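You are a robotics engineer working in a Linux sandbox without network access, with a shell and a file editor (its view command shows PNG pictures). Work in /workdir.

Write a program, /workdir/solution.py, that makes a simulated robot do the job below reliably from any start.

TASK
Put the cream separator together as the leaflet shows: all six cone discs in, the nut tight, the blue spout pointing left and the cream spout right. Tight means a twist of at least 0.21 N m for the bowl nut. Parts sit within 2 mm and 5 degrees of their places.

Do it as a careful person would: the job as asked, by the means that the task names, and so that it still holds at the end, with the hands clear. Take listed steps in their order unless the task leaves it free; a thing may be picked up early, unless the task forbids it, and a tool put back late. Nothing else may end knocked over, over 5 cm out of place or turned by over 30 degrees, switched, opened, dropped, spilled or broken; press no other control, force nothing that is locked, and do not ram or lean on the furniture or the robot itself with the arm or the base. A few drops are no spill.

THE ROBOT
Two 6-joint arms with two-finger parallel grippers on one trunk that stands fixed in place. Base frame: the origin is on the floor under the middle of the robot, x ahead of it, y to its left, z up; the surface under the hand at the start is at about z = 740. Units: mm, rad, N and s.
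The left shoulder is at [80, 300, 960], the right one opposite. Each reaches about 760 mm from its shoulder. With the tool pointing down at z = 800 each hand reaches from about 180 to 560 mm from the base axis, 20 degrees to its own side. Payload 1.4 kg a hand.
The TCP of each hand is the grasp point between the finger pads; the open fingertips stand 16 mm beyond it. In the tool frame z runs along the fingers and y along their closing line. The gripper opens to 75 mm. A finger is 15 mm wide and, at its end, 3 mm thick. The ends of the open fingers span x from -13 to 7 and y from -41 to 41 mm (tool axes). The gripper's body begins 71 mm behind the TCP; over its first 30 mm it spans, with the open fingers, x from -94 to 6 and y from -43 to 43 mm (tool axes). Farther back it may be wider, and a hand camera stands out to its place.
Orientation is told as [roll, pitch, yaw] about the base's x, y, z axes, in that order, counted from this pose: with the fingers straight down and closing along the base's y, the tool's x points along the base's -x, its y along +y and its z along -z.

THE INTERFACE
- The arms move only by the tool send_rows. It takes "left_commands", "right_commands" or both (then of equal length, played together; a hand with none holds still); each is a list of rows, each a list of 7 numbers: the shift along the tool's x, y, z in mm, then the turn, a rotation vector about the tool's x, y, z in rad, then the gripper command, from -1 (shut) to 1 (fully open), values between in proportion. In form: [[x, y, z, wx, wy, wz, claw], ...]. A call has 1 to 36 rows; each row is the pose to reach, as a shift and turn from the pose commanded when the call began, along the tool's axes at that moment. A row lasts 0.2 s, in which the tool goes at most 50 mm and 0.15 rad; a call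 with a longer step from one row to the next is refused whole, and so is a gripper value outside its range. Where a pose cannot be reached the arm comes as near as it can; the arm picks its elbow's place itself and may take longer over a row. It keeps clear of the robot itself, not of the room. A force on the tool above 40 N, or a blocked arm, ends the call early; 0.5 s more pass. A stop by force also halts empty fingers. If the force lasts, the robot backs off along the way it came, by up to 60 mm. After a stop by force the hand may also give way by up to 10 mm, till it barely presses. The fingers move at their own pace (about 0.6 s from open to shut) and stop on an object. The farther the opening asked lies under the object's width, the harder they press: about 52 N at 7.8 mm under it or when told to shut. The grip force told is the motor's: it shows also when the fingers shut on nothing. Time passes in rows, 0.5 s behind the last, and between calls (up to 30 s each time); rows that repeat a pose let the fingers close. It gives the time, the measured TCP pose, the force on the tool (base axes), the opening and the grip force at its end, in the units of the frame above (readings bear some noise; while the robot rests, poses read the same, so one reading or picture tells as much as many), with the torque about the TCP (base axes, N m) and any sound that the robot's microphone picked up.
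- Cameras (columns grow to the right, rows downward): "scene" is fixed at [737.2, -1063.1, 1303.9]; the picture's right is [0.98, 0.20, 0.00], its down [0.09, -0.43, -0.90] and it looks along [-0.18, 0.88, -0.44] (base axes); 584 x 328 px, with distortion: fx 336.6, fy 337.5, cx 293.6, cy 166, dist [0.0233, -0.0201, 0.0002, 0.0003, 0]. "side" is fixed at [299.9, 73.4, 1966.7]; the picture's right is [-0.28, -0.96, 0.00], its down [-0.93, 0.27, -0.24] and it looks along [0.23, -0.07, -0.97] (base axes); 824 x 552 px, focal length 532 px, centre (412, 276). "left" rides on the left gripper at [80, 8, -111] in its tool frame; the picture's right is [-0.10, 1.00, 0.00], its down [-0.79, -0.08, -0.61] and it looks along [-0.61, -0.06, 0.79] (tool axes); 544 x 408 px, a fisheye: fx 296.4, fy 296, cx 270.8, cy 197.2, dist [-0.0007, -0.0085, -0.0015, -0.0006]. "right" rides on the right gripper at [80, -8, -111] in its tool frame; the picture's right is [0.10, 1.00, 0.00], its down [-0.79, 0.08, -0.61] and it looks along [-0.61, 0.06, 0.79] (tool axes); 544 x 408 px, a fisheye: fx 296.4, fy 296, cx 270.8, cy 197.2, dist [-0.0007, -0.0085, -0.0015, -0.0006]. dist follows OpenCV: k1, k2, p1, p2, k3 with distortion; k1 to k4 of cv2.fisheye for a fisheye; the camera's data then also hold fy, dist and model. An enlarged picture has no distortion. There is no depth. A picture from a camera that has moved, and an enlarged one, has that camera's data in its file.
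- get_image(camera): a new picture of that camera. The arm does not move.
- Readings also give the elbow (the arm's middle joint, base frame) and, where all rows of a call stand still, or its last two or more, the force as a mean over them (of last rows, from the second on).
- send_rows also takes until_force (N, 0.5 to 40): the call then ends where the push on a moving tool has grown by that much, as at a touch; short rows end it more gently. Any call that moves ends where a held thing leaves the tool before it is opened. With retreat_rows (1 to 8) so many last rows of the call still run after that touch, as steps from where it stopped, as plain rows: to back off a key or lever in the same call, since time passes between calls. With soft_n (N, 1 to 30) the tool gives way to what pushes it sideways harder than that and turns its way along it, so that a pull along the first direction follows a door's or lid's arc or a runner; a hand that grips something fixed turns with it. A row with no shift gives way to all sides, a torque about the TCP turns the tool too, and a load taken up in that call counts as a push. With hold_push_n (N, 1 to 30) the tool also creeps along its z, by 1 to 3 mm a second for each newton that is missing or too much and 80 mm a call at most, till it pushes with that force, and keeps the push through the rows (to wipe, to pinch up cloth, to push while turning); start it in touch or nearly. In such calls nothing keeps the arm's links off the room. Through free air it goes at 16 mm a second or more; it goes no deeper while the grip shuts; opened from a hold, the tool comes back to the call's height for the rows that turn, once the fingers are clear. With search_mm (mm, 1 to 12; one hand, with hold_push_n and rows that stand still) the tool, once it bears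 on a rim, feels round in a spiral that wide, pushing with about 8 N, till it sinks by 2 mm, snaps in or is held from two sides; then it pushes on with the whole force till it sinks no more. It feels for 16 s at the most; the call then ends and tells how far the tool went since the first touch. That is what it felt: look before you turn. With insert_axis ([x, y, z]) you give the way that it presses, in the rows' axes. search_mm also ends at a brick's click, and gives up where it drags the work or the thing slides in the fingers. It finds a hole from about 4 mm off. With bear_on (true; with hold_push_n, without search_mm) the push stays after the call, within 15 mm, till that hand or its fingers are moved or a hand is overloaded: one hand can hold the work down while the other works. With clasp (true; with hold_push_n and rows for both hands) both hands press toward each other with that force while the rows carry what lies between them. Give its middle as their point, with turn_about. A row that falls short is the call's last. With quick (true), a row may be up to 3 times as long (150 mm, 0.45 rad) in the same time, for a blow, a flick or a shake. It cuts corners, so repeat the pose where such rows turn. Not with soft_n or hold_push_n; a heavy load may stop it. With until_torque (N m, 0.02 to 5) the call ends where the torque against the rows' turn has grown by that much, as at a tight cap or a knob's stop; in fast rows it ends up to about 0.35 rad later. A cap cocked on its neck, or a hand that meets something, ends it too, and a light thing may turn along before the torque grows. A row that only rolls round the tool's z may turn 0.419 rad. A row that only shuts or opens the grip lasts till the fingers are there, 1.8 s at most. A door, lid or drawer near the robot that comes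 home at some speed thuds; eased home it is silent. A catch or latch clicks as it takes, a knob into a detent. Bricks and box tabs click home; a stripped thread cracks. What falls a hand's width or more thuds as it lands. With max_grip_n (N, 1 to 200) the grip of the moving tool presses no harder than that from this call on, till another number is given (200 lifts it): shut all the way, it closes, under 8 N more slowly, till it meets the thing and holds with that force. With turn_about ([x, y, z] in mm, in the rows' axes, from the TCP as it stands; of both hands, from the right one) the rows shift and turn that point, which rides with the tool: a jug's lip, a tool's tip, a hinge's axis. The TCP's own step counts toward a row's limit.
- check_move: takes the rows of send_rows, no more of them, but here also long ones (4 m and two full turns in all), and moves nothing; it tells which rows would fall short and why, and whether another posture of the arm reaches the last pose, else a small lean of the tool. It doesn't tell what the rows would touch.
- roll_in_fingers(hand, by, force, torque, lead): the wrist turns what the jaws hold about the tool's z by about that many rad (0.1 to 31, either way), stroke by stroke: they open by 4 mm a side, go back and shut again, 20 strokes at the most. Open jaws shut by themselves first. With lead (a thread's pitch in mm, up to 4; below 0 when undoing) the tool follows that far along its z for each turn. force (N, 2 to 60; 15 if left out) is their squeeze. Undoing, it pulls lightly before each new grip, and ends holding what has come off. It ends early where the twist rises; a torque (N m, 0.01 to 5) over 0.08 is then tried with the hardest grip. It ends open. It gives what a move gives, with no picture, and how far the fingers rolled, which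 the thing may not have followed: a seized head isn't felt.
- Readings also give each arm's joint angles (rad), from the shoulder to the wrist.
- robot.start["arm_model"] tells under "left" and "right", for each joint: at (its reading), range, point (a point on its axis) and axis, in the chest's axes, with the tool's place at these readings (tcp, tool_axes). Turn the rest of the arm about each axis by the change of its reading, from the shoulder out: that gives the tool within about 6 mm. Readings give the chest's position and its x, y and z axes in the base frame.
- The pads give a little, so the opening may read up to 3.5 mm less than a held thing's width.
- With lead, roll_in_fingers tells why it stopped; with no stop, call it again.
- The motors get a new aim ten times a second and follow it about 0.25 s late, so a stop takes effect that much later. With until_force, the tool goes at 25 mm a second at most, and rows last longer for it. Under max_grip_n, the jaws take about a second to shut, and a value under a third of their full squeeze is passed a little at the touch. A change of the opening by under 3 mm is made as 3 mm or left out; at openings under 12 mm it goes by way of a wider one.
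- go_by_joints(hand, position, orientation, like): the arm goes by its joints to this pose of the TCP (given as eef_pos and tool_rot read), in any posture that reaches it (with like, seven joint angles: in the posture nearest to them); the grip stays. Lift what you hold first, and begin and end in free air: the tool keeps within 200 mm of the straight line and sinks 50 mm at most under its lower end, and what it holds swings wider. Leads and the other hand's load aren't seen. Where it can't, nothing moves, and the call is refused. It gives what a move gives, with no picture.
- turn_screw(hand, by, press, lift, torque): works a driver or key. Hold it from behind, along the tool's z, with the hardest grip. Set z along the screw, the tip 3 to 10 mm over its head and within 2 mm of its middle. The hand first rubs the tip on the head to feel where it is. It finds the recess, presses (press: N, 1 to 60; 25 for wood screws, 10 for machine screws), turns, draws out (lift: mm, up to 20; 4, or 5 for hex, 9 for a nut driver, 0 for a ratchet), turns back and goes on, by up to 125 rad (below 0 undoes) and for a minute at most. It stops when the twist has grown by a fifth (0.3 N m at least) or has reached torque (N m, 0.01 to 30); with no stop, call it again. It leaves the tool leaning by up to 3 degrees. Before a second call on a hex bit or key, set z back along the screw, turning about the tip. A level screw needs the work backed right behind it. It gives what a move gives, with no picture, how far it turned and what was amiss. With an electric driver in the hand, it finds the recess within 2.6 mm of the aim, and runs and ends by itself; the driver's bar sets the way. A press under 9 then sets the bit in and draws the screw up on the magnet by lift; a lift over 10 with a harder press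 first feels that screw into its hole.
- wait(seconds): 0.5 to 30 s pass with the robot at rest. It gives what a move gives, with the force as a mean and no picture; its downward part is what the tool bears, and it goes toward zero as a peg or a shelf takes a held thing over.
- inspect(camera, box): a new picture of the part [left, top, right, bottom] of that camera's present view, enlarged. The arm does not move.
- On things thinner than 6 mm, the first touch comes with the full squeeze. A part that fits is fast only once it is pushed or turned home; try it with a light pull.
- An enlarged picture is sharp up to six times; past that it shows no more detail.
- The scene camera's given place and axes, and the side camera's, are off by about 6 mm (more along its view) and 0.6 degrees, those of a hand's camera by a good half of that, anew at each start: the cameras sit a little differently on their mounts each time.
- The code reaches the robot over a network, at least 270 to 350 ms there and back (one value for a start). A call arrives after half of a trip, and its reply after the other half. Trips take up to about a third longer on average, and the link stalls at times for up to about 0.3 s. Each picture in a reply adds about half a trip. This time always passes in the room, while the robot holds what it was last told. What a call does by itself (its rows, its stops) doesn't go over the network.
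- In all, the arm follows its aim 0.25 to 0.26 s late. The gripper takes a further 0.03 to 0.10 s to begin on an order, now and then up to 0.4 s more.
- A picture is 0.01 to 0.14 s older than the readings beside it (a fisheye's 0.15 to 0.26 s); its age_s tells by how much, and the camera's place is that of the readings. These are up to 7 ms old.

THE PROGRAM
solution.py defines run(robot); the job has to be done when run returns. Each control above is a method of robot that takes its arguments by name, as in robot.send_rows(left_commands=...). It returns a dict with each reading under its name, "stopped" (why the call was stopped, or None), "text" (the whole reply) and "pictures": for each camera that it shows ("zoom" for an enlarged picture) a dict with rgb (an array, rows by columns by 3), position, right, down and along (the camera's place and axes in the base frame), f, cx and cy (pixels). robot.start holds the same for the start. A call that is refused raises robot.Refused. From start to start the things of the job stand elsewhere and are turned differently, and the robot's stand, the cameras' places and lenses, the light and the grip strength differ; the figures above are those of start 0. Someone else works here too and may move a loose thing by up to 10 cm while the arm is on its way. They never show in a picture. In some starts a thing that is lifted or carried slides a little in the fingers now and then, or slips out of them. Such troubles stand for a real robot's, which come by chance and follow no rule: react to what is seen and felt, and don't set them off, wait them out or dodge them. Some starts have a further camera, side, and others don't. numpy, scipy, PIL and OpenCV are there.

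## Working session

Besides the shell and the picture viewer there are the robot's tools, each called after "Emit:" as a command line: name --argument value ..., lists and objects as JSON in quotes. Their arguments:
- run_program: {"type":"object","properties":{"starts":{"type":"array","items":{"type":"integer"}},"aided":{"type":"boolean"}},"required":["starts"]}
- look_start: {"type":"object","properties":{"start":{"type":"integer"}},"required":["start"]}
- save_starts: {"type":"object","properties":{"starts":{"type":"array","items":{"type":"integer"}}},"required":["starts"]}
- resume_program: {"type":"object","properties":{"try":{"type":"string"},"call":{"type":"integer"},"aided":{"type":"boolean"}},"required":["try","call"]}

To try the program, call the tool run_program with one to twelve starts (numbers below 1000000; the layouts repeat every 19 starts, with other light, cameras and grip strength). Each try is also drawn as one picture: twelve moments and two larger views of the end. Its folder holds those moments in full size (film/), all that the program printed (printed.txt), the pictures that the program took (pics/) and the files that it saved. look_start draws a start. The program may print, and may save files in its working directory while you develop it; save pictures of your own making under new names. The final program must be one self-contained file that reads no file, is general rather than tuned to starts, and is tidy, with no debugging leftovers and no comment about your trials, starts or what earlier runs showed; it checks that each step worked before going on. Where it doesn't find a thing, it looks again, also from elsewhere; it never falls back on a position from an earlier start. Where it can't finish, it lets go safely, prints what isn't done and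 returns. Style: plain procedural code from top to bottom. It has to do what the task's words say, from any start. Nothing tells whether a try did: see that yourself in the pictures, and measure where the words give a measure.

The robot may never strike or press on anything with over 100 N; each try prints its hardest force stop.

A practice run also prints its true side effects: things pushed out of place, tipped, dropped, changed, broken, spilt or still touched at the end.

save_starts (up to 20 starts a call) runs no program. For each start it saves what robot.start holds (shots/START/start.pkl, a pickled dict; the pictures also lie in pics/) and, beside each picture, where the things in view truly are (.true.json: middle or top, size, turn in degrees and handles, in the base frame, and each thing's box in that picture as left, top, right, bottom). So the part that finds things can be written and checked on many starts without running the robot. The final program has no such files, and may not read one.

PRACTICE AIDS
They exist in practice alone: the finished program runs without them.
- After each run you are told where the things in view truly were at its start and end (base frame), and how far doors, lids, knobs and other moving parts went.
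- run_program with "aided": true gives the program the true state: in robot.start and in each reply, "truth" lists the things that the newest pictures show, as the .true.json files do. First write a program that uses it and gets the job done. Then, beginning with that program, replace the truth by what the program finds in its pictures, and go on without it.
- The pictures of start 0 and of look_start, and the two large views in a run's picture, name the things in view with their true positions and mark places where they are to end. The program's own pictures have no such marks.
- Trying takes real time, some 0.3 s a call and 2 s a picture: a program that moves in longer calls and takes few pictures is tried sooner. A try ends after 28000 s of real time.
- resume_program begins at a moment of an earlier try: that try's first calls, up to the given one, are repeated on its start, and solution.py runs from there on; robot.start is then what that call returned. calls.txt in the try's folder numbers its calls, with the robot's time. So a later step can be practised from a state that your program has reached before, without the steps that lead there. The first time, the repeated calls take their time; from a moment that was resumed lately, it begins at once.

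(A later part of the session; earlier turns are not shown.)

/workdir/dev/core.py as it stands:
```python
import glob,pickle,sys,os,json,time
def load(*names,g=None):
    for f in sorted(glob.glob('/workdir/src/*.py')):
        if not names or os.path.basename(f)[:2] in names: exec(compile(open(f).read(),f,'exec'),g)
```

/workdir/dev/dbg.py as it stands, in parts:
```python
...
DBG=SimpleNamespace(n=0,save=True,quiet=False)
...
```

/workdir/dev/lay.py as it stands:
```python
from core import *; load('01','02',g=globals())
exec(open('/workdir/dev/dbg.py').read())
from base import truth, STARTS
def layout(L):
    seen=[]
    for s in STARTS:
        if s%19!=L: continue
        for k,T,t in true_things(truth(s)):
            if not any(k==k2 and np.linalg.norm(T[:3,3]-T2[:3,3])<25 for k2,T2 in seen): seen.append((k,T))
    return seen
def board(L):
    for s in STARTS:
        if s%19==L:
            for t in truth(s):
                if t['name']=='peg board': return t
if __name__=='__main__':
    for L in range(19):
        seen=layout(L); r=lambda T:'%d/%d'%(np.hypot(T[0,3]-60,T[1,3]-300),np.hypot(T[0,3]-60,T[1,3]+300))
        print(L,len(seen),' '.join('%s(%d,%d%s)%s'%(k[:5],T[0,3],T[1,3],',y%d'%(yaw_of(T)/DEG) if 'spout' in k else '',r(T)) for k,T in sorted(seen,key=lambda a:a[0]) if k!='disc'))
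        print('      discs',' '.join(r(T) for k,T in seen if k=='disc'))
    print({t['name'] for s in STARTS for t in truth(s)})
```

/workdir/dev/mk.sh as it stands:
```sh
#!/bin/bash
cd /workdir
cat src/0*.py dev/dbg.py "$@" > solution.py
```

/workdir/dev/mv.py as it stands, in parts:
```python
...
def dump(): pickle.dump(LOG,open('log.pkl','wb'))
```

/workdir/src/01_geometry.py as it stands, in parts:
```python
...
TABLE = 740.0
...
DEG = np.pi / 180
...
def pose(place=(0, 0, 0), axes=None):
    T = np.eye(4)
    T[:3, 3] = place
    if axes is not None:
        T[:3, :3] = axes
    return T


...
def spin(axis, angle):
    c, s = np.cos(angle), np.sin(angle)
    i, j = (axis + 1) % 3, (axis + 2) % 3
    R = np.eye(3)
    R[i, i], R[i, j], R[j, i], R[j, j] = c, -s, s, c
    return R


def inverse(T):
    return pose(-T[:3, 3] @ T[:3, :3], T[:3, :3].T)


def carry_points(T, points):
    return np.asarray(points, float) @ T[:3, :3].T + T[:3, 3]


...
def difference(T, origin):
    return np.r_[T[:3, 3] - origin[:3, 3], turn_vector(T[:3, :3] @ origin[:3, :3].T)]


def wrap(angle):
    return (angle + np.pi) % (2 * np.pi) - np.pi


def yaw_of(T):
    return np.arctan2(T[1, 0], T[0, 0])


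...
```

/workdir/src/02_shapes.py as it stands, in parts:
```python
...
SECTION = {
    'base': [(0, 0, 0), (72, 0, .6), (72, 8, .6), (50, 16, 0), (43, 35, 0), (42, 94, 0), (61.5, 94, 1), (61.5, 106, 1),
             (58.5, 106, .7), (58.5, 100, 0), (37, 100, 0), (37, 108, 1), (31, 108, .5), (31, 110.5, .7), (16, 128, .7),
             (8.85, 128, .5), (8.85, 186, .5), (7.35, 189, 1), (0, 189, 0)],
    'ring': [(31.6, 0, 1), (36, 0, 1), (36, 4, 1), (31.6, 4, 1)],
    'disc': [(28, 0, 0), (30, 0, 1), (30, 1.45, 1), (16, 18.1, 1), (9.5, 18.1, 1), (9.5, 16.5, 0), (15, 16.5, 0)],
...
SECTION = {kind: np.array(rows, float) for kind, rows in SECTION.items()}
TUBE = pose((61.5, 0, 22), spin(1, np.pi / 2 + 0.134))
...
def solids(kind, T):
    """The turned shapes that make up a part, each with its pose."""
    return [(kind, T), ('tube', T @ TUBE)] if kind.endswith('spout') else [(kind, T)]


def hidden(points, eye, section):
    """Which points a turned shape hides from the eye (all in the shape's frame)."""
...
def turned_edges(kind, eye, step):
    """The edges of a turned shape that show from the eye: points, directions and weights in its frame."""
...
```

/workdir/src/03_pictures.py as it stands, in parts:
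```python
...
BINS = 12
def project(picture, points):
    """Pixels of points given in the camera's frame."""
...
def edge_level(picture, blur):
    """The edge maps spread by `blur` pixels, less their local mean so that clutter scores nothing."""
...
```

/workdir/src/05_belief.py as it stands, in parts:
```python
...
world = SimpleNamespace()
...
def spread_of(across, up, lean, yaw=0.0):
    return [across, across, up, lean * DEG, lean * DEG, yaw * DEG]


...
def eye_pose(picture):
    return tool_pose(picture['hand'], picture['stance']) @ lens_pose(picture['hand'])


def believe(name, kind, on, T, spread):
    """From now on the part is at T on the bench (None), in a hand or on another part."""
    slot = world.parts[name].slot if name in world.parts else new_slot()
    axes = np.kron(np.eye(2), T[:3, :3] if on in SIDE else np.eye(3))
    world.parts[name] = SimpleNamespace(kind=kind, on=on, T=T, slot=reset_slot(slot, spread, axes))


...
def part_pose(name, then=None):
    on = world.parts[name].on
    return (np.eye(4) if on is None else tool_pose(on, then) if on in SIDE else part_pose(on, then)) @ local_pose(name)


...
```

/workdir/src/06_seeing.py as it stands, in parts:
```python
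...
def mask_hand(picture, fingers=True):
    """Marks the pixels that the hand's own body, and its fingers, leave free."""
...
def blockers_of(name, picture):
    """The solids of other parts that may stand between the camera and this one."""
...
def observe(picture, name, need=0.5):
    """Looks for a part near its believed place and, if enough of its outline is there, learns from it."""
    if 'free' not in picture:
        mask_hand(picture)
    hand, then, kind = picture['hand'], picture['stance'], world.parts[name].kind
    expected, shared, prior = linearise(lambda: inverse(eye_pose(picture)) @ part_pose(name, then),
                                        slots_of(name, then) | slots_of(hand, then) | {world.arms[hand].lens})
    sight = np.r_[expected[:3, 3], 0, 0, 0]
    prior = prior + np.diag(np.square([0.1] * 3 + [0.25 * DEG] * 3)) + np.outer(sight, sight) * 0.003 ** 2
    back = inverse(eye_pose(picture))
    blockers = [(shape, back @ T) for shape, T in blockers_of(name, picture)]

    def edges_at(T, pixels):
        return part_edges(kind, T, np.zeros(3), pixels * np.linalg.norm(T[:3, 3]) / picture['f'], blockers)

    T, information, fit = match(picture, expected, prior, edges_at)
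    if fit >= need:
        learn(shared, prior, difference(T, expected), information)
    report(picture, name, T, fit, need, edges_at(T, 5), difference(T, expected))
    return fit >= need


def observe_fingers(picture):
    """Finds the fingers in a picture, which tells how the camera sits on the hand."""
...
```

View /workdir/tmp/a.png

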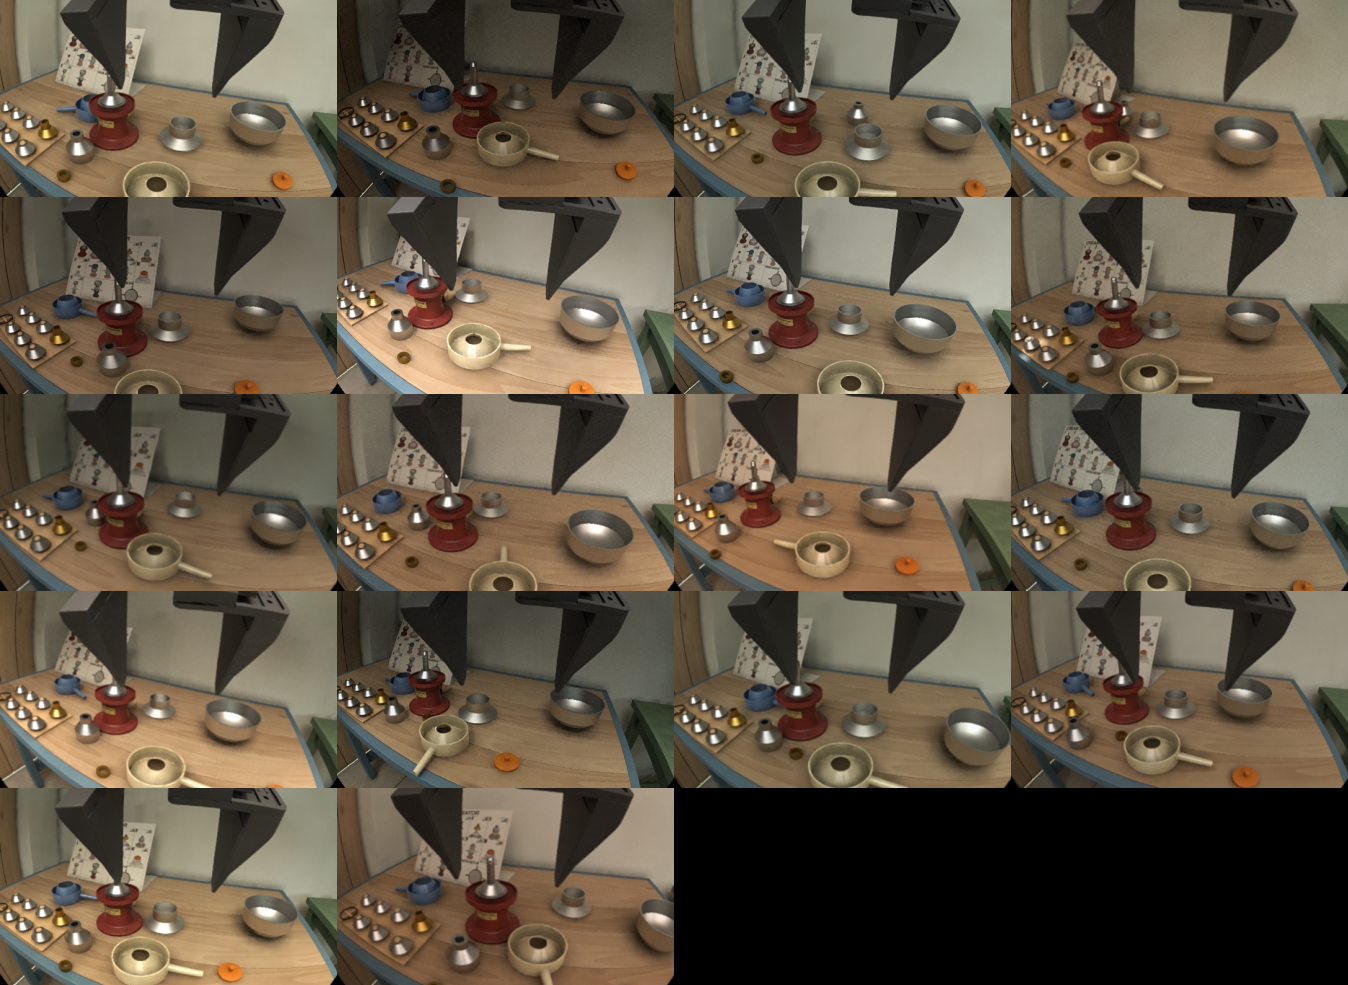

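```bash
cd /workdir && git init -q 2>/dev/null; mv src/07_moving.py src/08_moving.py; cat > src/07_finding.py <<'E'
# ---------------------------------------------------------------- finding the parts

GRID_STEP, TILE = 5.0, 20
GRID = np.stack(np.meshgrid(np.arange(300, 900, GRID_STEP), np.arange(-800, 700, GRID_STEP), indexing='ij'), -1)
BOARD_TOP, PEG_REST = TABLE + 8, TABLE + 20
DISCS = [f'disc {n}' for n in range(1, 7)]


def kind_of(name):
    return 'disc' if name in DISCS else name


def pixels_of(picture, points):
    """Whole pixels of points in the camera's frame; those outside the view land on its masked border."""
    pixels = project(picture, points) * (points[..., 2:] > 5) + 0.5
    return np.clip(pixels, 0, np.array(picture['free'].shape[::-1]) - 1).astype(np.int32)


def ground_point(picture, pixel, height):
    """Where the line of sight through a pixel of a wide picture meets a level plane."""
    off = (np.array(pixel) - [picture['cx'], picture['cy']]) / picture['f']
    angle, eye = np.linalg.norm(off) + 1e-9, eye_pose(picture)
    sight = eye[:3, :3] @ np.r_[off * np.sin(angle) / angle, np.cos(angle)]
    return eye[:3, 3] + sight * (height - eye[2, 3]) / min(sight[2], -1e-3)


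def unclaimed(picture):
    """The pixels that neither the hand nor a known part covers."""
    free, back = picture['free'].astype(np.uint8), inverse(eye_pose(picture))
    angle = np.arange(16) * np.pi / 8
    for name, part in world.parts.items():
        for shape, T in solids(part.kind, back @ part_pose(name, picture['stance'])):
            rings = [carry_points(T, np.c_[r * np.cos(angle), r * np.sin(angle), np.full(16, z)])
                     for r, z, _ in SECTION[shape] + [1.5, 0, 0]]
            if min(ring[:, 2].min() for ring in rings) > 5:
                for pair in zip(rings, rings[1:]):
                    outline = np.clip(project(picture, np.vstack(pair)), -5000, 5000).round().astype(np.int32)
                    cv2.fillConvexPoly(free, cv2.convexHull(outline), 0)
    return free > 0


def outline_scores(picture, free, T, edges, offsets):
    """For a body at T, shifted by each of the offsets: how well its edges show, and the share of them in view."""
    back = inverse(eye_pose(picture))
    points, directions = carry_points(back @ T, edges[0]), edges[1] @ (back @ T)[:3, :3].T
    along = project(picture, points + 0.05 * directions) - project(picture, points)
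    direction = np.round(np.arctan2(-along[:, 0], along[:, 1]) * BINS / np.pi).astype(np.int32) % BINS
    x, y = np.moveaxis(pixels_of(picture, (points + (offsets @ back[:3, :3].T)[:, None]).astype(np.float32)), -1, 0)
    shown, weights = free[y, x], edges[2] / (edges[2].sum() + 2)
    return (edge_level(picture, 2)[1][direction, y + 1, x + 1] * shown) @ weights, shown @ weights


def scan(pictures, kind, axes, height, wanted):
    """How well a part's outline shows in all the pictures at each wanted place of the bench's grid."""
    total, seen = np.zeros(wanted.shape), np.zeros(wanted.shape)
    offsets = np.pad((GRID[:TILE, :TILE] - GRID[:TILE, :TILE].mean((0, 1))).reshape(-1, 2), ((0, 0), (0, 1)))
    for picture in pictures:
        eye, free = eye_pose(picture), unclaimed(picture)
        found = np.zeros((2, *wanted.shape))
        for i, j in np.ndindex(len(GRID) // TILE, GRID.shape[1] // TILE):
            tile = np.s_[i * TILE:(i + 1) * TILE, j * TILE:(j + 1) * TILE]
            T = pose([*GRID[tile].mean((0, 1)), height], axes)
            middle = carry_points(inverse(eye), T[:3, 3])
            distance = np.linalg.norm(middle)
            if wanted[tile].any() and middle[2] > 0.4 * distance and distance < 850:
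                edges = turned_edges(kind, carry_points(inverse(T), eye[:3, 3]), 7 * distance / picture['f'])
                results = np.array(outline_scores(picture, free, T, edges, offsets)) * min(1, 450 / distance) ** 2
                found[:, tile[0], tile[1]] = results.reshape(2, TILE, TILE)
        total += 0.5 * (found[0] + cv2.dilate(found[0], np.ones((3, 3))))
        seen += found[1]
    return total / (seen + 0.5) * wanted


def colour_of(picture, name):
    """A part's brightness, redness and blueness against the bench's wood, as logarithms; None if it is hidden."""
    back = inverse(eye_pose(picture))
    T, section = back @ part_pose(name, picture['stance']), SECTION[world.parts[name].kind]
    angle = np.arange(16) * np.pi / 8
    points = np.vstack([np.c_[r * np.cos(angle), r * np.sin(angle), np.full(16, z)]
                        for r, z, _ in (section + np.roll(section, -1, 0)) / 2])
    points = points + 0.004 * (inverse(T)[:3, 3] - points)
    points = carry_points(T, points[~hidden(points, inverse(T)[:3, 3], section)])
    for shape, place in blockers_of(name, picture):
        local = inverse(back @ place)
        points = points[~hidden(carry_points(local, points), local[:3, 3], SECTION[shape])]
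    bench = carry_points(back, np.c_[GRID[20:90:4, 40:260:4].reshape(-1, 2), np.full(990, TABLE)])
    colours = []
    for x, y in (pixels_of(picture, points).T, pixels_of(picture, bench).T):
        if picture['free'][y, x].sum() < 10:
            return None
        colours.append(np.log(np.median(picture['rgb'][y, x][picture['free'][y, x]], 0) + 3))
    red, green, blue = colours[0] - colours[1]
    return np.array([green, red - green, blue - green])


def tube_yaw(pictures, name):
    """The way a spout's tube points, judged by its outline in the pictures."""
    yaws, total = np.arange(0, 360, 2) * DEG, []
    body = part_pose(name)
    frees = [unclaimed(picture) | ~picture['free'] for picture in pictures]
    for yaw in yaws:
        T, sums = pose(body[:3, 3], spin(2, yaw)), np.zeros(2)
        for picture in pictures:
            eye = eye_pose(picture)[:3, 3]
            points, directions, weights = turned_edges('tube', carry_points(inverse(T @ TUBE), eye), 6)
            weights = weights * ~hidden(carry_points(TUBE, points), carry_points(inverse(T), eye), SECTION[name])
            results = outline_scores(picture, picture['free'], T @ TUBE, (points, directions, weights), np.zeros((1, 3)))
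            sums += np.ravel(results) * min(1, 450 / np.linalg.norm(eye - T[:3, 3])) ** 2
        total.append(sums[0] / (sums[1] + 0.5))
    DBG.tube = np.array(total)
    return yaws[np.argmax(total)]


def find_base(pictures):
    """Looks for the separator's red base and keeps the guess that the most pictures bear out."""
    guesses = []
    for picture in pictures:
        red, green, blue = np.moveaxis(cv2.blur(picture['rgb'], (3, 3)) + 3.0, -1, 0)
        mask = picture['free'] & (red > 1.9 * green) & (blue > 0.62 * green)
        count, _, sizes, middles = cv2.connectedComponentsWithStats(mask.astype(np.uint8))
        for size, middle in zip(sizes[1:, 4], middles[1:]):
            place = ground_point(picture, middle, TABLE + 55)
            if size > 250 and 400 < place[0] < 900 and abs(place[1]) < 450:
                guesses.append((size, *place[:2], picture))
    guesses.sort(key=lambda guess: -guess[0])
    return guesses
E
sed -i 's/cat src\/0\*.py/cat src\/[0-9]*.py/' dev/mk.sh
cat > dev/det1.py <<'E'
from core import *; load(g=globals())
exec(open('/workdir/dev/dbg.py').read())
from lay import layout
from base import montage
DBG.save=False; DBG.quiet=True
for d in sorted(glob.glob('/workdir/runs/02[56]_start*')):
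    s=int(d.split('start')[1]); W,pics=pickle.load(open(d+'/survey.pkl','rb')); vars(world).update(W); t0=time.time()
    for p in pics: mask_hand(p)
    g=find_base(pics); print(s,[(int(a),int(b),int(c),[i for i,q in enumerate(pics) if q is p][0]) for a,b,c,p in g],round(time.time()-t0,1))
E
cd dev && python det1.py
```

```text
19 [(4066, 587, -93, 5), (3994, 580, -94, 7), (3984, 577, -86, 6), (2061, 583, -53, 2), (1927, 576, -65, 4), (1886, 557, -42, 3), (1550, 543, 1, 0), (1168, 516, -106, 1)] 0.6
20 [(2917, 644, -117, 5), (2171, 633, -121, 3), (1999, 617, -91, 2), (1984, 627, -107, 4), (1298, 558, -41, 0), (1297, 764, -85, 7), (1296, 599, -112, 6), (1221, 598, -132, 7), (937, 722, -50, 6), (408, 785, 19, 1)] 0.6
21 [(3876, 566, -120, 5), (3852, 577, -108, 6), (3808, 570, -125, 7), (2425, 572, -94, 4), (2197, 577, -80, 2), (1888, 537, -38, 0), (1697, 589, -94, 3), (1270, 499, -128, 1)] 0.6
22 [(3374, 589, -19, 3), (3337, 580, -3, 2), (3157, 582, -1, 4), (2808, 547, -45, 5), (2528, 556, -42, 6), (2496, 553, -49, 7), (2063, 531, 33, 0), (1972, 529, -50, 1)] 0.6
23 [(3748, 567, -123, 6), (3728, 560, -129, 5), (3510, 563, -134, 7), (2484, 558, -69, 4), (2424, 556, -63, 2), (2313, 529, -31, 0), (1891, 575, -76, 3), (432, 513, -118, 1)] 0.5
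24 [(3548, 628, -4, 5), (3546, 608, 6, 6), (3387, 623, 12, 2), (3310, 625, 16, 7), (3267, 643, -33, 3), (3128, 648, -11, 4), (1864, 539, 49, 0), (1357, 543, -37, 1), (553, 776, 81, 1), (332, 784, -112, 0)] 0.5
25 [(4132, 585, -107, 5), (4063, 582, -100, 6), (4017, 583, -107, 7), (2334, 544, -47, 4), (2285, 530, -18, 0), (2254, 546, -47, 2), (1878, 555, -44, 3), (1053, 512, -116, 1)] 0.5
26 [(3368, 558, -67, 5), (3180, 578, -64, 6), (3175, 558, -93, 7), (2291, 616, 5, 2), (2288, 592, 13, 3), (2126, 602, 0, 4), (1467, 517, -89, 1), (721, 550, 46, 0)] 0.6
27 [(3672, 581, -109, 6), (3629, 579, -119, 5), (3521, 580, -116, 7), (2562, 603, -73, 4), (2529, 584, -46, 2), (2337, 604, -81, 3), (1932, 533, -1, 0), (798, 501, -129, 1)] 0.6
28 [(4300, 558, -103, 5), (4252, 554, -116, 7), (4238, 563, -101, 6), (2416, 571, -61, 2), (2396, 562, -72, 4), (2172, 554, -49, 3), (1906, 538, -13, 0), (1729, 502, -117, 1)] 0.6
29 [(3023, 631, 80, 2), (2945, 595, 29, 5), (2925, 656, 48, 3), (2815, 603, 35, 6), (2743, 591, 15, 7), (2714, 651, 71, 4), (1743, 550, -13, 1), (504, 752, 13, 0), (460, 543, 84, 0), (303, 753, 127, 1)] 0.6
30 [(4195, 569, -112, 5), (4099, 572, -110, 6), (4044, 567, -119, 7), (2429, 518, -21, 0), (2354, 523, -37, 4), (2316, 532, -48, 2), (1947, 542, -47, 3), (1263, 504, -122, 1)] 0.6
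31 [(3203, 595, -97, 6), (3157, 615, -91, 5), (3033, 602, -90, 7), (1298, 576, -1, 3), (1262, 576, 2, 2), (1194, 569, 10, 4), (1145, 559, 14, 0), (942, 682, -96, 2), (907, 692, -107, 4), (905, 680, -102, 3), (530, 744, -132, 0), (284, 701, 20, 1)] 0.5
32 [(3094, 622, 48, 2), (2916, 628, 39, 3), (2849, 645, 20, 5), (2750, 622, 56, 4), (2740, 638, 29, 6), (2609, 648, 33, 7), (977, 749, 114, 1), (841, 563, -18, 1), (412, 718, -93, 0), (290, 570, 40, 0)] 0.6
33 [(3910, 591, -130, 5), (3873, 599, -126, 7), (3620, 596, -112, 6), (2124, 585, -60, 2), (2037, 587, -75, 4), (2024, 590, -75, 3), (1733, 544, -18, 0), (608, 506, -127, 1)] 0.6
34 [(3303, 635, -61, 5), (3149, 653, -36, 6), (2964, 645, -57, 7), (2579, 610, -1, 2), (2530, 630, -23, 3), (2241, 611, 3, 4), (1375, 549, 31, 0), (1182, 744, 26, 1), (557, 549, -69, 1)] 0.5
35 [(3463, 597, -92, 5), (3395, 593, -97, 6), (3390, 589, -107, 7), (2220, 619, -85, 3), (2196, 617, -65, 2), (2168, 622, -76, 4), (1262, 560, -14, 0)] 0.6
36 [(4899, 613, -199, 7), (4211, 605, -187, 6), (3387, 580, -186, 5), (2235, 549, -238, 1), (1663, 545, -119, 4), (1309, 527, -75, 0), (807, 729, -201, 1), (679, 533, -82, 2), (488, 565, -111, 3)] 0.5
37 [(3838, 613, -89, 6), (3806, 633, -86, 7), (3749, 629, -103, 5), (2169, 533, -38, 4), (2105, 538, -42, 2), (2048, 520, -4, 0), (1774, 537, -31, 3), (279, 743, 67, 1), (271, 529, -107, 1)] 0.5
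```

```bash
cd /workdir && python - <<'E'
s=open('src/06_seeing.py').read()
s=s.replace('''    report(picture, name, T, fit, need, edges_at(T, 5), difference(T, expected))
    return fit >= need
''','''    report(picture, name, T, fit, need, edges_at(T, 5), difference(T, expected))
    return fit
''').replace('''"""Looks for a part near its believed place and, if enough of its outline is there, learns from it."""''','''"""The share of a part's outline that shows near its believed place; if that is enough, learns from it."""''')
open('src/06_seeing.py','w').write(s)
E
cat > dev/det2.py <<'E'
from core import *; load(g=globals())
exec(open('/workdir/dev/dbg.py').read())
from lay import layout
from base import montage
DBG.save=False; DBG.quiet=True
report=lambda *a:None
np.set_printoptions(precision=2)
cols=[]
for d in sorted(glob.glob('/workdir/runs/02[56]_start*'))[int(sys.argv[1])::2]:
    s=int(d.split('start')[1]); W,pics=pickle.load(open(d+'/survey.pkl','rb')); vars(world).update(W); t0=time.time(); true=layout(s%19)
    for p in pics: mask_hand(p)
    for p in pics[:3]+pics[5:6]: observe_fingers(p)
    g=find_base(pics); believe('base','base',None,pose([*np.median([x[1:3] for x in g[:5]],0)+[20,0],TABLE]),spread_of(30,0.5,0.2))
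    order=[]
    for x in g:
        if not any(x[3] is p for p in order): order.append(x[3])
    print(s,'base',np.array([observe(p,'base') for p in order]),part_pose('base')[:3,3],round(time.time()-t0))
    for name in ['can','cream spout','milk spout','chamber','hood','float','necked disc']+DISCS+['nut','ring']:
        k=kind_of(name); z=PEG_REST if k in('disc','necked disc','ring') else TABLE
        if name not in DISCS[1:]: S=scan(pics,k,np.eye(3),z,np.ones(GRID.shape[:2],bool))
        ts=[T for k2,T in true if k2==k]; near=np.min([np.linalg.norm(GRID-T[:2,3],axis=2) for T in ts],0)
        i=np.unravel_index(np.argmax(S*(near<20)),S.shape); j=np.unravel_index(np.argmax(S*(near>=20)),S.shape); good,bad=S[i],S[j]
        S[np.linalg.norm(GRID-GRID[i],axis=2)<25]=0
        believe(name,k,None,pose([*GRID[i],z]),spread_of(4,0.5,0.3)); extra=''
        if k.endswith('spout'):
            y=tube_yaw(pics,name); believe(name,k,None,pose([*GRID[i],z],spin(2,y)),spread_of(4,0.5,0.3,3)); t=DBG.tube; far=np.abs(wrap(np.arange(180)*2*DEG-y))>15*DEG
        fits=np.array([observe(p,name) for p in pics]); P=part_pose(name); T=min(ts,key=lambda T:np.linalg.norm(T[:3,3]-P[:3,3]))
        if k.endswith('spout'): extra='tube %.2f/%.2f dyaw %.1f'%(t.max(),t[far].max(),wrap(yaw_of(P)-yaw_of(T))/DEG)
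        c=[colour_of(p,name) for p,f in zip(pics,fits) if f>.5]; c=[x for x in c if x is not None]; cols+=[(s,k,x) for x in c]
        if name not in DISCS[1:5]: print('   %-12s %.2f false %.2f at %s fits %s err %s'%(name,good,bad,GRID[j],np.sort(fits)[::-1][:3],np.round(P[:3,3]-T[:3,3],1)),extra,'  <<<<' if bad>0.8*good else '')
    print('   time',round(time.time()-t0),flush=True)
pickle.dump(cols,open('/workdir/tmp/cols%s.pkl'%sys.argv[1],'wb'))
E
cd dev && export OMP_NUM_THREADS=1 OPENBLAS_NUM_THREADS=1; (timeout 560 python det2.py 0 > ../tmp/d0.txt 2>&1 &  timeout 560 python det2.py 1 > ../tmp/d1.txt 2>&1; wait); head -27 ../tmp/d0.txt; grep -h "base\|<<<<\|Error" ../tmp/d?.txt
```

```text
19 base [0.77 0.76 0.77 0.67 0.68 0.67 0.65 0.6 ] [ 599.16 -100.96  740.08] 2
   can          0.35 false 0.17 at [ 690. -510.] fits [0.79 0.76 0.74] err [ 5.4 -5.  -0.3]  
   cream spout  0.47 false 0.28 at [665.  20.] fits [0.83 0.78 0.76] err [ 0.4 -1.   0. ] tube 0.42/0.07 dyaw -0.5 
   milk spout   0.39 false 0.26 at [ 440. -275.] fits [0.72 0.7  0.7 ] err [ 1.8 -3.2 -0.2] tube 0.39/0.11 dyaw 0.6 
   chamber      0.36 false 0.25 at [665.  15.] fits [0.74 0.74 0.73] err [ 2.9 -2.6  0.5]  
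   hood         0.36 false 0.22 at [ 440. -245.] fits [0.83 0.82 0.82] err [ 1.6 -1.2 -0.3]  
   float        0.38 false 0.32 at [475. -70.] fits [0.84 0.8  0.76] err [-0.2 -4.8  0.2]    <<<<
   necked disc  0.31 false 0.22 at [395. 235.] fits [0.77 0.76 0.74] err [ 2.  -0.6 -0.3]  
   disc 1       0.35 false 0.49 at [485.  55.] fits [0.85 0.77 0.74] err [ 0.9  1.1 -0.1]    <<<<
   disc 6       0.29 false 0.49 at [485.  55.] fits [0.82 0.78 0.76] err [1.5 1.9 0.2]    <<<<
   nut          0.38 false 0.32 at [410. 155.] fits [0.82 0.81 0.78] err [ 0.3 -1.7  0.3]    <<<<
   ring         0.47 false 0.24 at [485. 150.] fits [0.95 0.95 0.83] err [ 0.9  2.1 -0.3]  
   time 21
21 base [0.77 0.78 0.76 0.73 0.72 0.76 0.74 0.7 ] [ 598.42 -101.14  740.03] 2
   can          0.37 false 0.15 at [ 660. -535.] fits [0.79 0.7  0.65] err [ 3.5 -1.7 -0.3]  
   cream spout  0.43 false 0.29 at [675. 200.] fits [0.83 0.78 0.77] err [ 0.7 -0.5 -0.3] tube 0.46/0.12 dyaw -0.6 
   milk spout   0.37 false 0.28 at [ 440. -250.] fits [0.72 0.7  0.64] err [ 1.3 -0.2 -0.5] tube 0.31/0.08 dyaw 0.8 
   chamber      0.37 false 0.33 at [ 445. -250.] fits [0.77 0.73 0.7 ] err [ 3.3 -0.7  0.6]    <<<<
   hood         0.14 false 0.20 at [ 435. -220.] fits [0.76 0.69 0.56] err [ 0.2 -1.1  0.2]    <<<<
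   float        0.36 false 0.25 at [560. -75.] fits [0.85 0.74 0.73] err [ 1.4 -4.  -0.1]  
   necked disc  0.35 false 0.22 at [445. 350.] fits [0.77 0.76 0.75] err [ 0.9 -0.3  0.1]  
   disc 1       0.36 false 0.52 at [525.  80.] fits [0.87 0.82 0.82] err [ 0.9  0.1 -0.2]    <<<<
   disc 6       0.26 false 0.52 at [525.  80.] fits [0.81 0.74 0.73] err [ 0.7  0.8 -0.1]    <<<<
   nut          0.37 false 0.35 at [455. 180.] fits [0.73 0.71 0.71] err [ 2.2 -0.1  0.3]    <<<<
   ring         0.49 false 0.24 at [550. -95.] fits [0.95 0.95 0.93] err [ 1.4  1.3 -0.2]  
   time 21
23 base [0.74 0.72 0.73 0.71 0.67 0.67 0.67 0.54] [ 597.79 -101.6   739.99] 1
19 base [0.77 0.76 0.77 0.67 0.68 0.67 0.65 0.6 ] [ 599.16 -100.96  740.08] 2
   float        0.38 false 0.32 at [475. -70.] fits [0.84 0.8  0.76] err [-0.2 -4.8  0.2]    <<<<
   disc 1       0.35 false 0.49 at [485.  55.] fits [0.85 0.77 0.74] err [ 0.9  1.1 -0.1]    <<<<
   disc 6       0.29 false 0.49 at [485.  55.] fits [0.82 0.78 0.76] err [1.5 1.9 0.2]    <<<<
   nut          0.38 false 0.32 at [410. 155.] fits [0.82 0.81 0.78] err [ 0.3 -1.7  0.3]    <<<<
21 base [0.77 0.78 0.76 0.73 0.72 0.76 0.74 0.7 ] [ 598.42 -101.14  740.03] 2
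   chamber      0.37 false 0.33 at [ 445. -250.] fits [0.77 0.73 0.7 ] err [ 3.3 -0.7  0.6]    <<<<
   hood         0.14 false 0.20 at [ 435. -220.] fits [0.76 0.69 0.56] err [ 0.2 -1.1  0.2]    <<<<
   disc 1       0.36 false 0.52 at [525.  80.] fits [0.87 0.82 0.82] err [ 0.9  0.1 -0.2]    <<<<
   disc 6       0.26 false 0.52 at [525.  80.] fits [0.81 0.74 0.73] err [ 0.7  0.8 -0.1]    <<<<
   nut          0.37 false 0.35 at [455. 180.] fits [0.73 0.71 0.71] err [ 2.2 -0.1  0.3]    <<<<
23 base [0.74 0.72 0.73 0.71 0.67 0.67 0.67 0.54] [ 597.79 -101.6   739.99] 1
   chamber      0.36 false 0.33 at [655. 180.] fits [0.82 0.81 0.75] err [ 5.   2.2 -0.9]    <<<<
   disc 1       0.37 false 0.62 at [495.  55.] fits [0.85 0.8  0.79] err [-0.9  1.3  0.4]    <<<<
   disc 6       0.31 false 0.62 at [495.  55.] fits [0.76 0.75 0.73] err [-0.2  2.1  0.3]    <<<<
   nut          0.35 false 0.41 at [430. 160.] fits [0.74 0.68 0.68] err [ 0.8 -0.6  0.2]    <<<<
25 base [0.8  0.78 0.78 0.72 0.72 0.69 0.65 0.59] [ 598.71 -101.8   740.04] 1
   chamber      0.38 false 0.34 at [690. 155.] fits [0.88 0.75 0.75] err [ 5.5  0.7 -0.9]    <<<<
   float        0.32 false 0.27 at [470. -70.] fits [0.87 0.77 0.64] err [ 0.9 -3.2 -0.4]    <<<<
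   disc 1       0.35 false 0.39 at [515.  70.] fits [0.85 0.83 0.82] err [-0.5  0.1  0.1]    <<<<
   disc 6       0.28 false 0.39 at [515.  70.] fits [0.85 0.83 0.76] err [0.8 1.2 0.2]    <<<<
   nut          0.41 false 0.35 at [450. 180.] fits [0.8  0.8  0.77] err [-0.5 -0.7 -0.3]    <<<<
27 base [0.63 0.63 0.65 0.66 0.65 0.64 0.65 0.62] [ 597.41 -100.86  739.93] 1
   chamber      0.26 false 0.35 at [ 525. -225.] fits [0.76 0.76 0.74] err [ 5.4 -2.4  0.8]    <<<<
   float        0.34 false 0.28 at [560. -80.] fits [0.77 0.74 0.62] err [ 1.6 -6.4 -0.5]    <<<<
   disc 1       0.34 false 0.39 at [505.  60.] fits [0.84 0.79 0.73] err [ 0.8  1.2 -0.7]    <<<<
   disc 6       0.27 false 0.39 at [505.  60.] fits [0.83 0.78 0.74] err [ 0.3  2.1 -0.2]    <<<<
   nut          0.35 false 0.37 at [425. 150.] fits [0.69 0.67 0.64] err [ 2.1 -0.2  0.3]    <<<<
29 base [0.66 0.74 0.66 0.72 0.75 0.68 0.71 0.62] [649.42  48.07 740.06] 1
   chamber      0.28 false 0.45 at [ 535. -220.] fits [0.73 0.72 0.71] err [ 5.3 -3.1 -0.9]    <<<<
   necked disc  0.25 false 0.22 at [ 495. -210.] fits [0.76 0.74 0.67] err [ 2.5 -0.4 -0.5]    <<<<
   disc 1       0.28 false 0.34 at [550. 195.] fits [0.83 0.75 0.75] err [ 1.1  0.5 -0.2]    <<<<
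   disc 6       0.23 false 0.34 at [550. 195.] fits [0.8  0.79 0.78] err [2.9 1.  0.4]    <<<<
31 base [0.68 0.69 0.71 0.67 0.67 0.67 0.67 0.51] [650.26 -48.08 740.05] 1
   chamber      0.19 false 0.22 at [715. 260.] fits [0.79 0.77 0.74] err [ 5.3 -2.9  0.2]    <<<<
   float        0.33 false 0.27 at [530. -30.] fits [0.82 0.77 0.71] err [ 0.6 -6.2 -0.4]    <<<<
   disc 1       0.38 false 0.61 at [545. 115.] fits [0.84 0.83 0.83] err [ 2.4  2.2 -0.2]    <<<<
   disc 6       0.30 false 0.61 at [545. 115.] fits [0.81 0.81 0.8 ] err [ 1.1  1.3 -0.5]    <<<<
   nut          0.35 false 0.33 at [470. 120.] fits [0.84 0.7  0.64] err [ 0.5 -1.4 -0.2]    <<<<
33 base [0.71 0.68 0.73 0.66 0.69 0.7  0.67 0.56] [ 597.04 -100.81  740.02] 1
   chamber      0.36 false 0.35 at [640.  90.] fits [0.74 0.74 0.71] err [ 3.4 -1.   0.1]    <<<<
   float        0.32 false 0.34 at [485. -65.] fits [0.76 0.72 0.7 ] err [-0.1 -2.9 -0.3]    <<<<
   disc 1       0.36 false 0.57 at [500.  70.] fits [0.83 0.81 0.81] err [ 0.8  0.8 -0.4]    <<<<
   disc 6       0.27 false 0.57 at [500.  70.] fits [0.85 0.83 0.75] err [1.  1.8 0.1]    <<<<
   nut          0.34 false 0.39 at [420. 165.] fits [0.76 0.71 0.67] err [ 1.  -0.6 -0.2]    <<<<
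35 base [0.74 0.74 0.72 0.67 0.7  0.68 0.68] [ 650.22 -100.71  739.91] 1
   chamber      0.31 false 0.45 at [ 500. -225.] fits [0.74 0.74 0.67] err [ 1.5 -2.   0.7]    <<<<
   disc 1       0.35 false 0.56 at [550.  50.] fits [0.79 0.75 0.74] err [ 0.9  2.  -0.5]    <<<<
   disc 6       0.29 false 0.56 at [550.  50.] fits [0.81 0.81 0.79] err [2.5 2.  0.2]    <<<<
   nut          0.35 false 0.35 at [470. 150.] fits [0.59 0.46 0.4 ] err [5.8 1.2 0. ]    <<<<
37 base [0.66 0.71 0.69 0.68 0.65 0.72 0.71 0.5 ] [600.3  -99.71 740.08] 1
   chamber      0.21 false 0.25 at [ 435. -270.] fits [0.71 0.7  0.69] err [0.1 0.8 0.9]    <<<<
   disc 1       0.35 false 0.42 at [530.  85.] fits [0.83 0.81 0.79] err [0.9 2.3 0.3]    <<<<
   disc 6       0.29 false 0.42 at [530.  85.] fits [0.83 0.77 0.74] err [1.4 2.  0.1]    <<<<
   nut          0.35 false 0.30 at [445. 175.] fits [0.76 0.68 0.68] err [ 0.4 -0.8  0.2]    <<<<
20 base [0.69 0.68 0.72 0.71 0.76 0.69 0.65 0.53] [ 648.17 -153.    739.91] 2
   chamber      0.17 false 0.41 at [ 560. -255.] fits [0.79 0.77 0.76] err [ 0.8 -4.8  0.7]    <<<<
   disc 1       0.35 false 0.42 at [540.  25.] fits [0.82 0.8  0.79] err [ 0.1 -1.8 -0.4]    <<<<
   disc 6       0.30 false 0.42 at [540.  25.] fits [0.77 0.77 0.77] err [ 1.6 -1.7  0.1]    <<<<
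   nut          0.40 false 0.37 at [475. 130.] fits [0.84 0.83 0.83] err [ 0.3 -3.1 -0. ]    <<<<
22 base [0.72 0.7  0.71 0.66 0.66 0.67 0.7  0.66] [598.47  -0.2  740.06] 2
   milk spout   0.40 false 0.34 at [ 500. -100.] fits [0.7  0.68 0.68] err [ 0.7  1.  -0.1] tube 0.37/0.08 dyaw -0.5   <<<<
   chamber      0.22 false 0.51 at [ 500. -100.] fits [0.8  0.74 0.71] err [ 3.5 -1.8 -0.2]    <<<<
   hood         0.19 false 0.29 at [485. -80.] fits [0.82 0.74 0.73] err [ 2.6 -1.   0.1]    <<<<
   float        0.34 false 0.27 at [ 470. -105.] fits [0.87 0.76 0.73] err [ 0.2 -3.1 -0.6]    <<<<
   necked disc  0.30 false 0.25 at [ 465. -105.] fits [0.76 0.76 0.75] err [ 0.6  0.3 -0.6]    <<<<
   disc 1       0.35 false 0.47 at [520. 105.] fits [0.85 0.83 0.81] err [ 1.   2.2 -0.1]    <<<<
   disc 6       0.28 false 0.47 at [520. 105.] fits [0.84 0.82 0.78] err [ 1.1  2.4 -0. ]    <<<<
   nut          0.33 false 0.40 at [435. 200.] fits [0.79 0.69 0.69] err [ 0.6  0.5 -0.3]    <<<<
24 base [0.75 0.76 0.71 0.69 0.69 0.7  0.7  0.72] [600.31   1.06 739.92] 1
   chamber      0.28 false 0.37 at [ 525. -190.] fits [0.8  0.75 0.74] err [ 4.1 -2.5 -0. ]    <<<<
   disc 1       0.43 false 0.37 at [520. 200.] fits [0.84 0.84 0.83] err [ 0.4  2.4 -0.4]    <<<<
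   disc 6       0.32 false 0.37 at [520. 200.] fits [0.82 0.79 0.75] err [ 0.4  2.1 -0.5]    <<<<
   nut          0.35 false 0.29 at [440. 210.] fits [0.75 0.74 0.71] err [-0.7  0.8 -0.7]    <<<<
26 base [0.78 0.74 0.77 0.72 0.74 0.73 0.76 0.7 ] [648.48 -50.88 740.06] 1
   chamber      0.30 false 0.34 at [ 485. -210.] fits [0.76 0.75 0.75] err [ 6.2  1.6 -0.5]    <<<<
   float        0.32 false 0.27 at [485. -70.] fits [0.81 0.77 0.68] err [ 2.4 -2.3 -0.1]    <<<<
   disc 1       0.32 false 0.40 at [535.  75.] fits [0.83 0.83 0.8 ] err [ 0.6  0.3 -0.1]    <<<<
   disc 6       0.21 false 0.40 at [535.  75.] fits [0.83 0.76 0.75] err [-0.1  1.2 -0. ]    <<<<
   nut          0.33 false 0.28 at [460.  80.] fits [0.74 0.73 0.7 ] err [ 1.5 -0.3  0.1]    <<<<
28 base [0.73 0.73 0.75 0.67 0.7  0.64 0.72 0.6 ] [ 599.3  -100.67  740.1 ] 1
   chamber      0.30 false 0.28 at [ 585. -105.] fits [0.79 0.74 0.72] err [ 2.9 -1.4  0.9]    <<<<
   float        0.36 false 0.32 at [595.  25.] fits [0.76 0.75 0.62] err [-0.2 -3.   0. ]    <<<<
   disc 1       0.36 false 0.48 at [490.  60.] fits [0.86 0.81 0.78] err [ 0.4  1.1 -0.1]    <<<<
   disc 6       0.28 false 0.48 at [490.  60.] fits [0.83 0.81 0.76] err [ 0.3  2.2 -0.2]    <<<<
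   nut          0.37 false 0.35 at [415. 155.] fits [0.73 0.71 0.69] err [ 0.8 -0.3  0.4]    <<<<
30 base [0.75 0.75 0.75 0.72 0.71 0.68 0.68 0.59] [ 598.09 -100.89  740.09] 1
   chamber      0.26 false 0.33 at [ 580. -100.] fits [0.75 0.73 0.65] err [ 4.5  0.3 -0.2]    <<<<
   hood         0.19 false 0.19 at [ 425. -215.] fits [0.76 0.7  0.69] err [-0.3 -1.   0.5]    <<<<
   disc 1       0.34 false 0.43 at [495.  70.] fits [0.82 0.78 0.78] err [-0.2  0.2 -0.3]    <<<<
   disc 6       0.23 false 0.43 at [495.  70.] fits [0.78 0.77 0.75] err [0.6 2.1 0.2]    <<<<
   nut          0.37 false 0.31 at [420.  85.] fits [0.8  0.76 0.7 ] err [ 0.4 -1.1  0.4]    <<<<
32 base [0.66 0.66 0.75 0.66 0.75 0.74 0.75 0.53] [650.34  46.67 740.  ] 1
   chamber      0.36 false 0.30 at [ 525. -100.] fits [0.75 0.75 0.75] err [ 1.2 -2.4 -0.5]    <<<<
   disc 1       0.39 false 0.37 at [555. 200.] fits [0.83 0.83 0.82] err [1.8 1.  0. ]    <<<<
   disc 6       0.32 false 0.37 at [555. 200.] fits [0.81 0.79 0.78] err [ 1.4  1.  -0.6]    <<<<
   nut          0.29 false 0.26 at [470. 205.] fits [0.66 0.63 0.61] err [ 2.6 -0.9 -0.2]    <<<<
34 base [0.76 0.74 0.76 0.7  0.7  0.7  0.72 0.72] [649.34 -49.48 739.98] 1
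   milk spout   0.35 false 0.29 at [ 500. -200.] fits [0.76 0.68 0.68] err [3.  0.2 0.1] tube 0.32/0.08 dyaw -1.2   <<<<
   chamber      0.27 false 0.41 at [ 500. -200.] fits [0.72 0.71 0.7 ] err [ 2.7 -2.2  0.3]    <<<<
   float        0.38 false 0.32 at [460.  -5.] fits [0.82 0.8  0.77] err [-0.3 -2.6 -1.3]    <<<<
   necked disc  0.28 false 0.23 at [ 470. -230.] fits [0.79 0.77 0.75] err [ 0.7  0.7 -0.5]    <<<<
   disc 1       0.29 false 0.44 at [550.  95.] fits [0.82 0.81 0.8 ] err [ 0.3  0.8 -0.5]    <<<<
   disc 6       0.27 false 0.44 at [550.  95.] fits [0.81 0.8  0.79] err [ 0.9  1.5 -0.2]    <<<<
   nut          0.29 false 0.30 at [475. 100.] fits [0.62 0.61 0.59] err [ 1.1 -1.  -0.9]    <<<<
36 base [0.69 0.75 0.71 0.4  0.7  0.66 0.72 0.64] [ 600.88 -201.75  739.84] 1
   chamber      0.32 false 0.28 at [665.  60.] fits [0.75 0.73 0.73] err [ 7.6 -3.4 -0.8]    <<<<
   disc 1       0.34 false 0.52 at [515. -35.] fits [0.79 0.77 0.77] err [ 1.8  0.1 -0.6]    <<<<
   disc 6       0.24 false 0.52 at [515. -35.] fits [0.79 0.75 0.72] err [2.  1.1 0.3]    <<<<
   nut          0.29 false 0.28 at [440. -30.] fits [0.82 0.81 0.8 ] err [ 1.  -1.3 -0.3]    <<<<
```

```bash
cd /workdir/dev && python - <<'E'
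import pickle,numpy as np
np.set_printoptions(suppress=True,precision=2)
C=pickle.load(open('../tmp/cols0.pkl','rb'))+pickle.load(open('../tmp/cols1.pkl','rb'))
for k in sorted({c[1] for c in C}):
    v=np.array([c[2] for c in C if c[1]==k]); m=np.array([np.median([c[2] for c in C if c[1]==k and c[0]==s],0) for s in {c[0] for c in C if c[1]==k}])
    print('%-12s'%k,len(v),'mean',v.mean(0),'sd',v.std(0),'min',v.min(0),'max',v.max(0),'| per start sd',m.std(0))
E
```

```text
can          89 mean [-0.19 -0.11  0.09] sd [0.2  0.04 0.05] min [-0.86 -0.19 -0.06] max [0.19 0.08 0.23] | per start sd [0.11 0.03 0.03]
chamber      96 mean [-0.1  -0.09  0.09] sd [0.14 0.04 0.03] min [-0.5  -0.19  0.02] max [0.16 0.03 0.17] | per start sd [0.1  0.03 0.02]
cream spout  116 mean [ 0.21 -0.08 -0.02] sd [0.11 0.03 0.03] min [-0.19 -0.12 -0.09] max [0.43 0.04 0.05] | per start sd [0.05 0.02 0.01]
disc         672 mean [-0.16 -0.08  0.09] sd [0.15 0.06 0.05] min [-0.72 -0.21 -0.1 ] max [0.63 0.13 0.2 ] | per start sd [0.11 0.04 0.02]
float        77 mean [-0.03  0.36 -0.67] sd [0.14 0.06 0.13] min [-0.65  0.15 -0.93] max [ 0.31  0.46 -0.33] | per start sd [0.07 0.03 0.04]
hood         139 mean [-0.27 -0.07  0.08] sd [0.16 0.05 0.05] min [-0.65 -0.16 -0.15] max [0.12 0.09 0.19] | per start sd [0.12 0.04 0.04]
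milk spout   129 mean [-0.42 -0.31  0.41] sd [0.11 0.05 0.05] min [-0.81 -0.49  0.28] max [-0.24 -0.17  0.54] | per start sd [0.07 0.03 0.02]
necked disc  141 mean [-0.38  0.13 -0.51] sd [0.12 0.04 0.1 ] min [-0.77  0.06 -0.8 ] max [-0.05  0.23 -0.17] | per start sd [0.07 0.03 0.06]
nut          131 mean [-0.49  0.12 -0.57] sd [0.17 0.08 0.1 ] min [-1.12 -0.02 -0.92] max [-0.18  0.48 -0.36] | per start sd [0.13 0.06 0.06]
ring         93 mean [-0.93  0.04 -0.08] sd [0.21 0.08 0.11] min [-1.49 -0.15 -0.52] max [-0.52  0.25  0.14] | per start sd [0.17 0.05 0.05]
```

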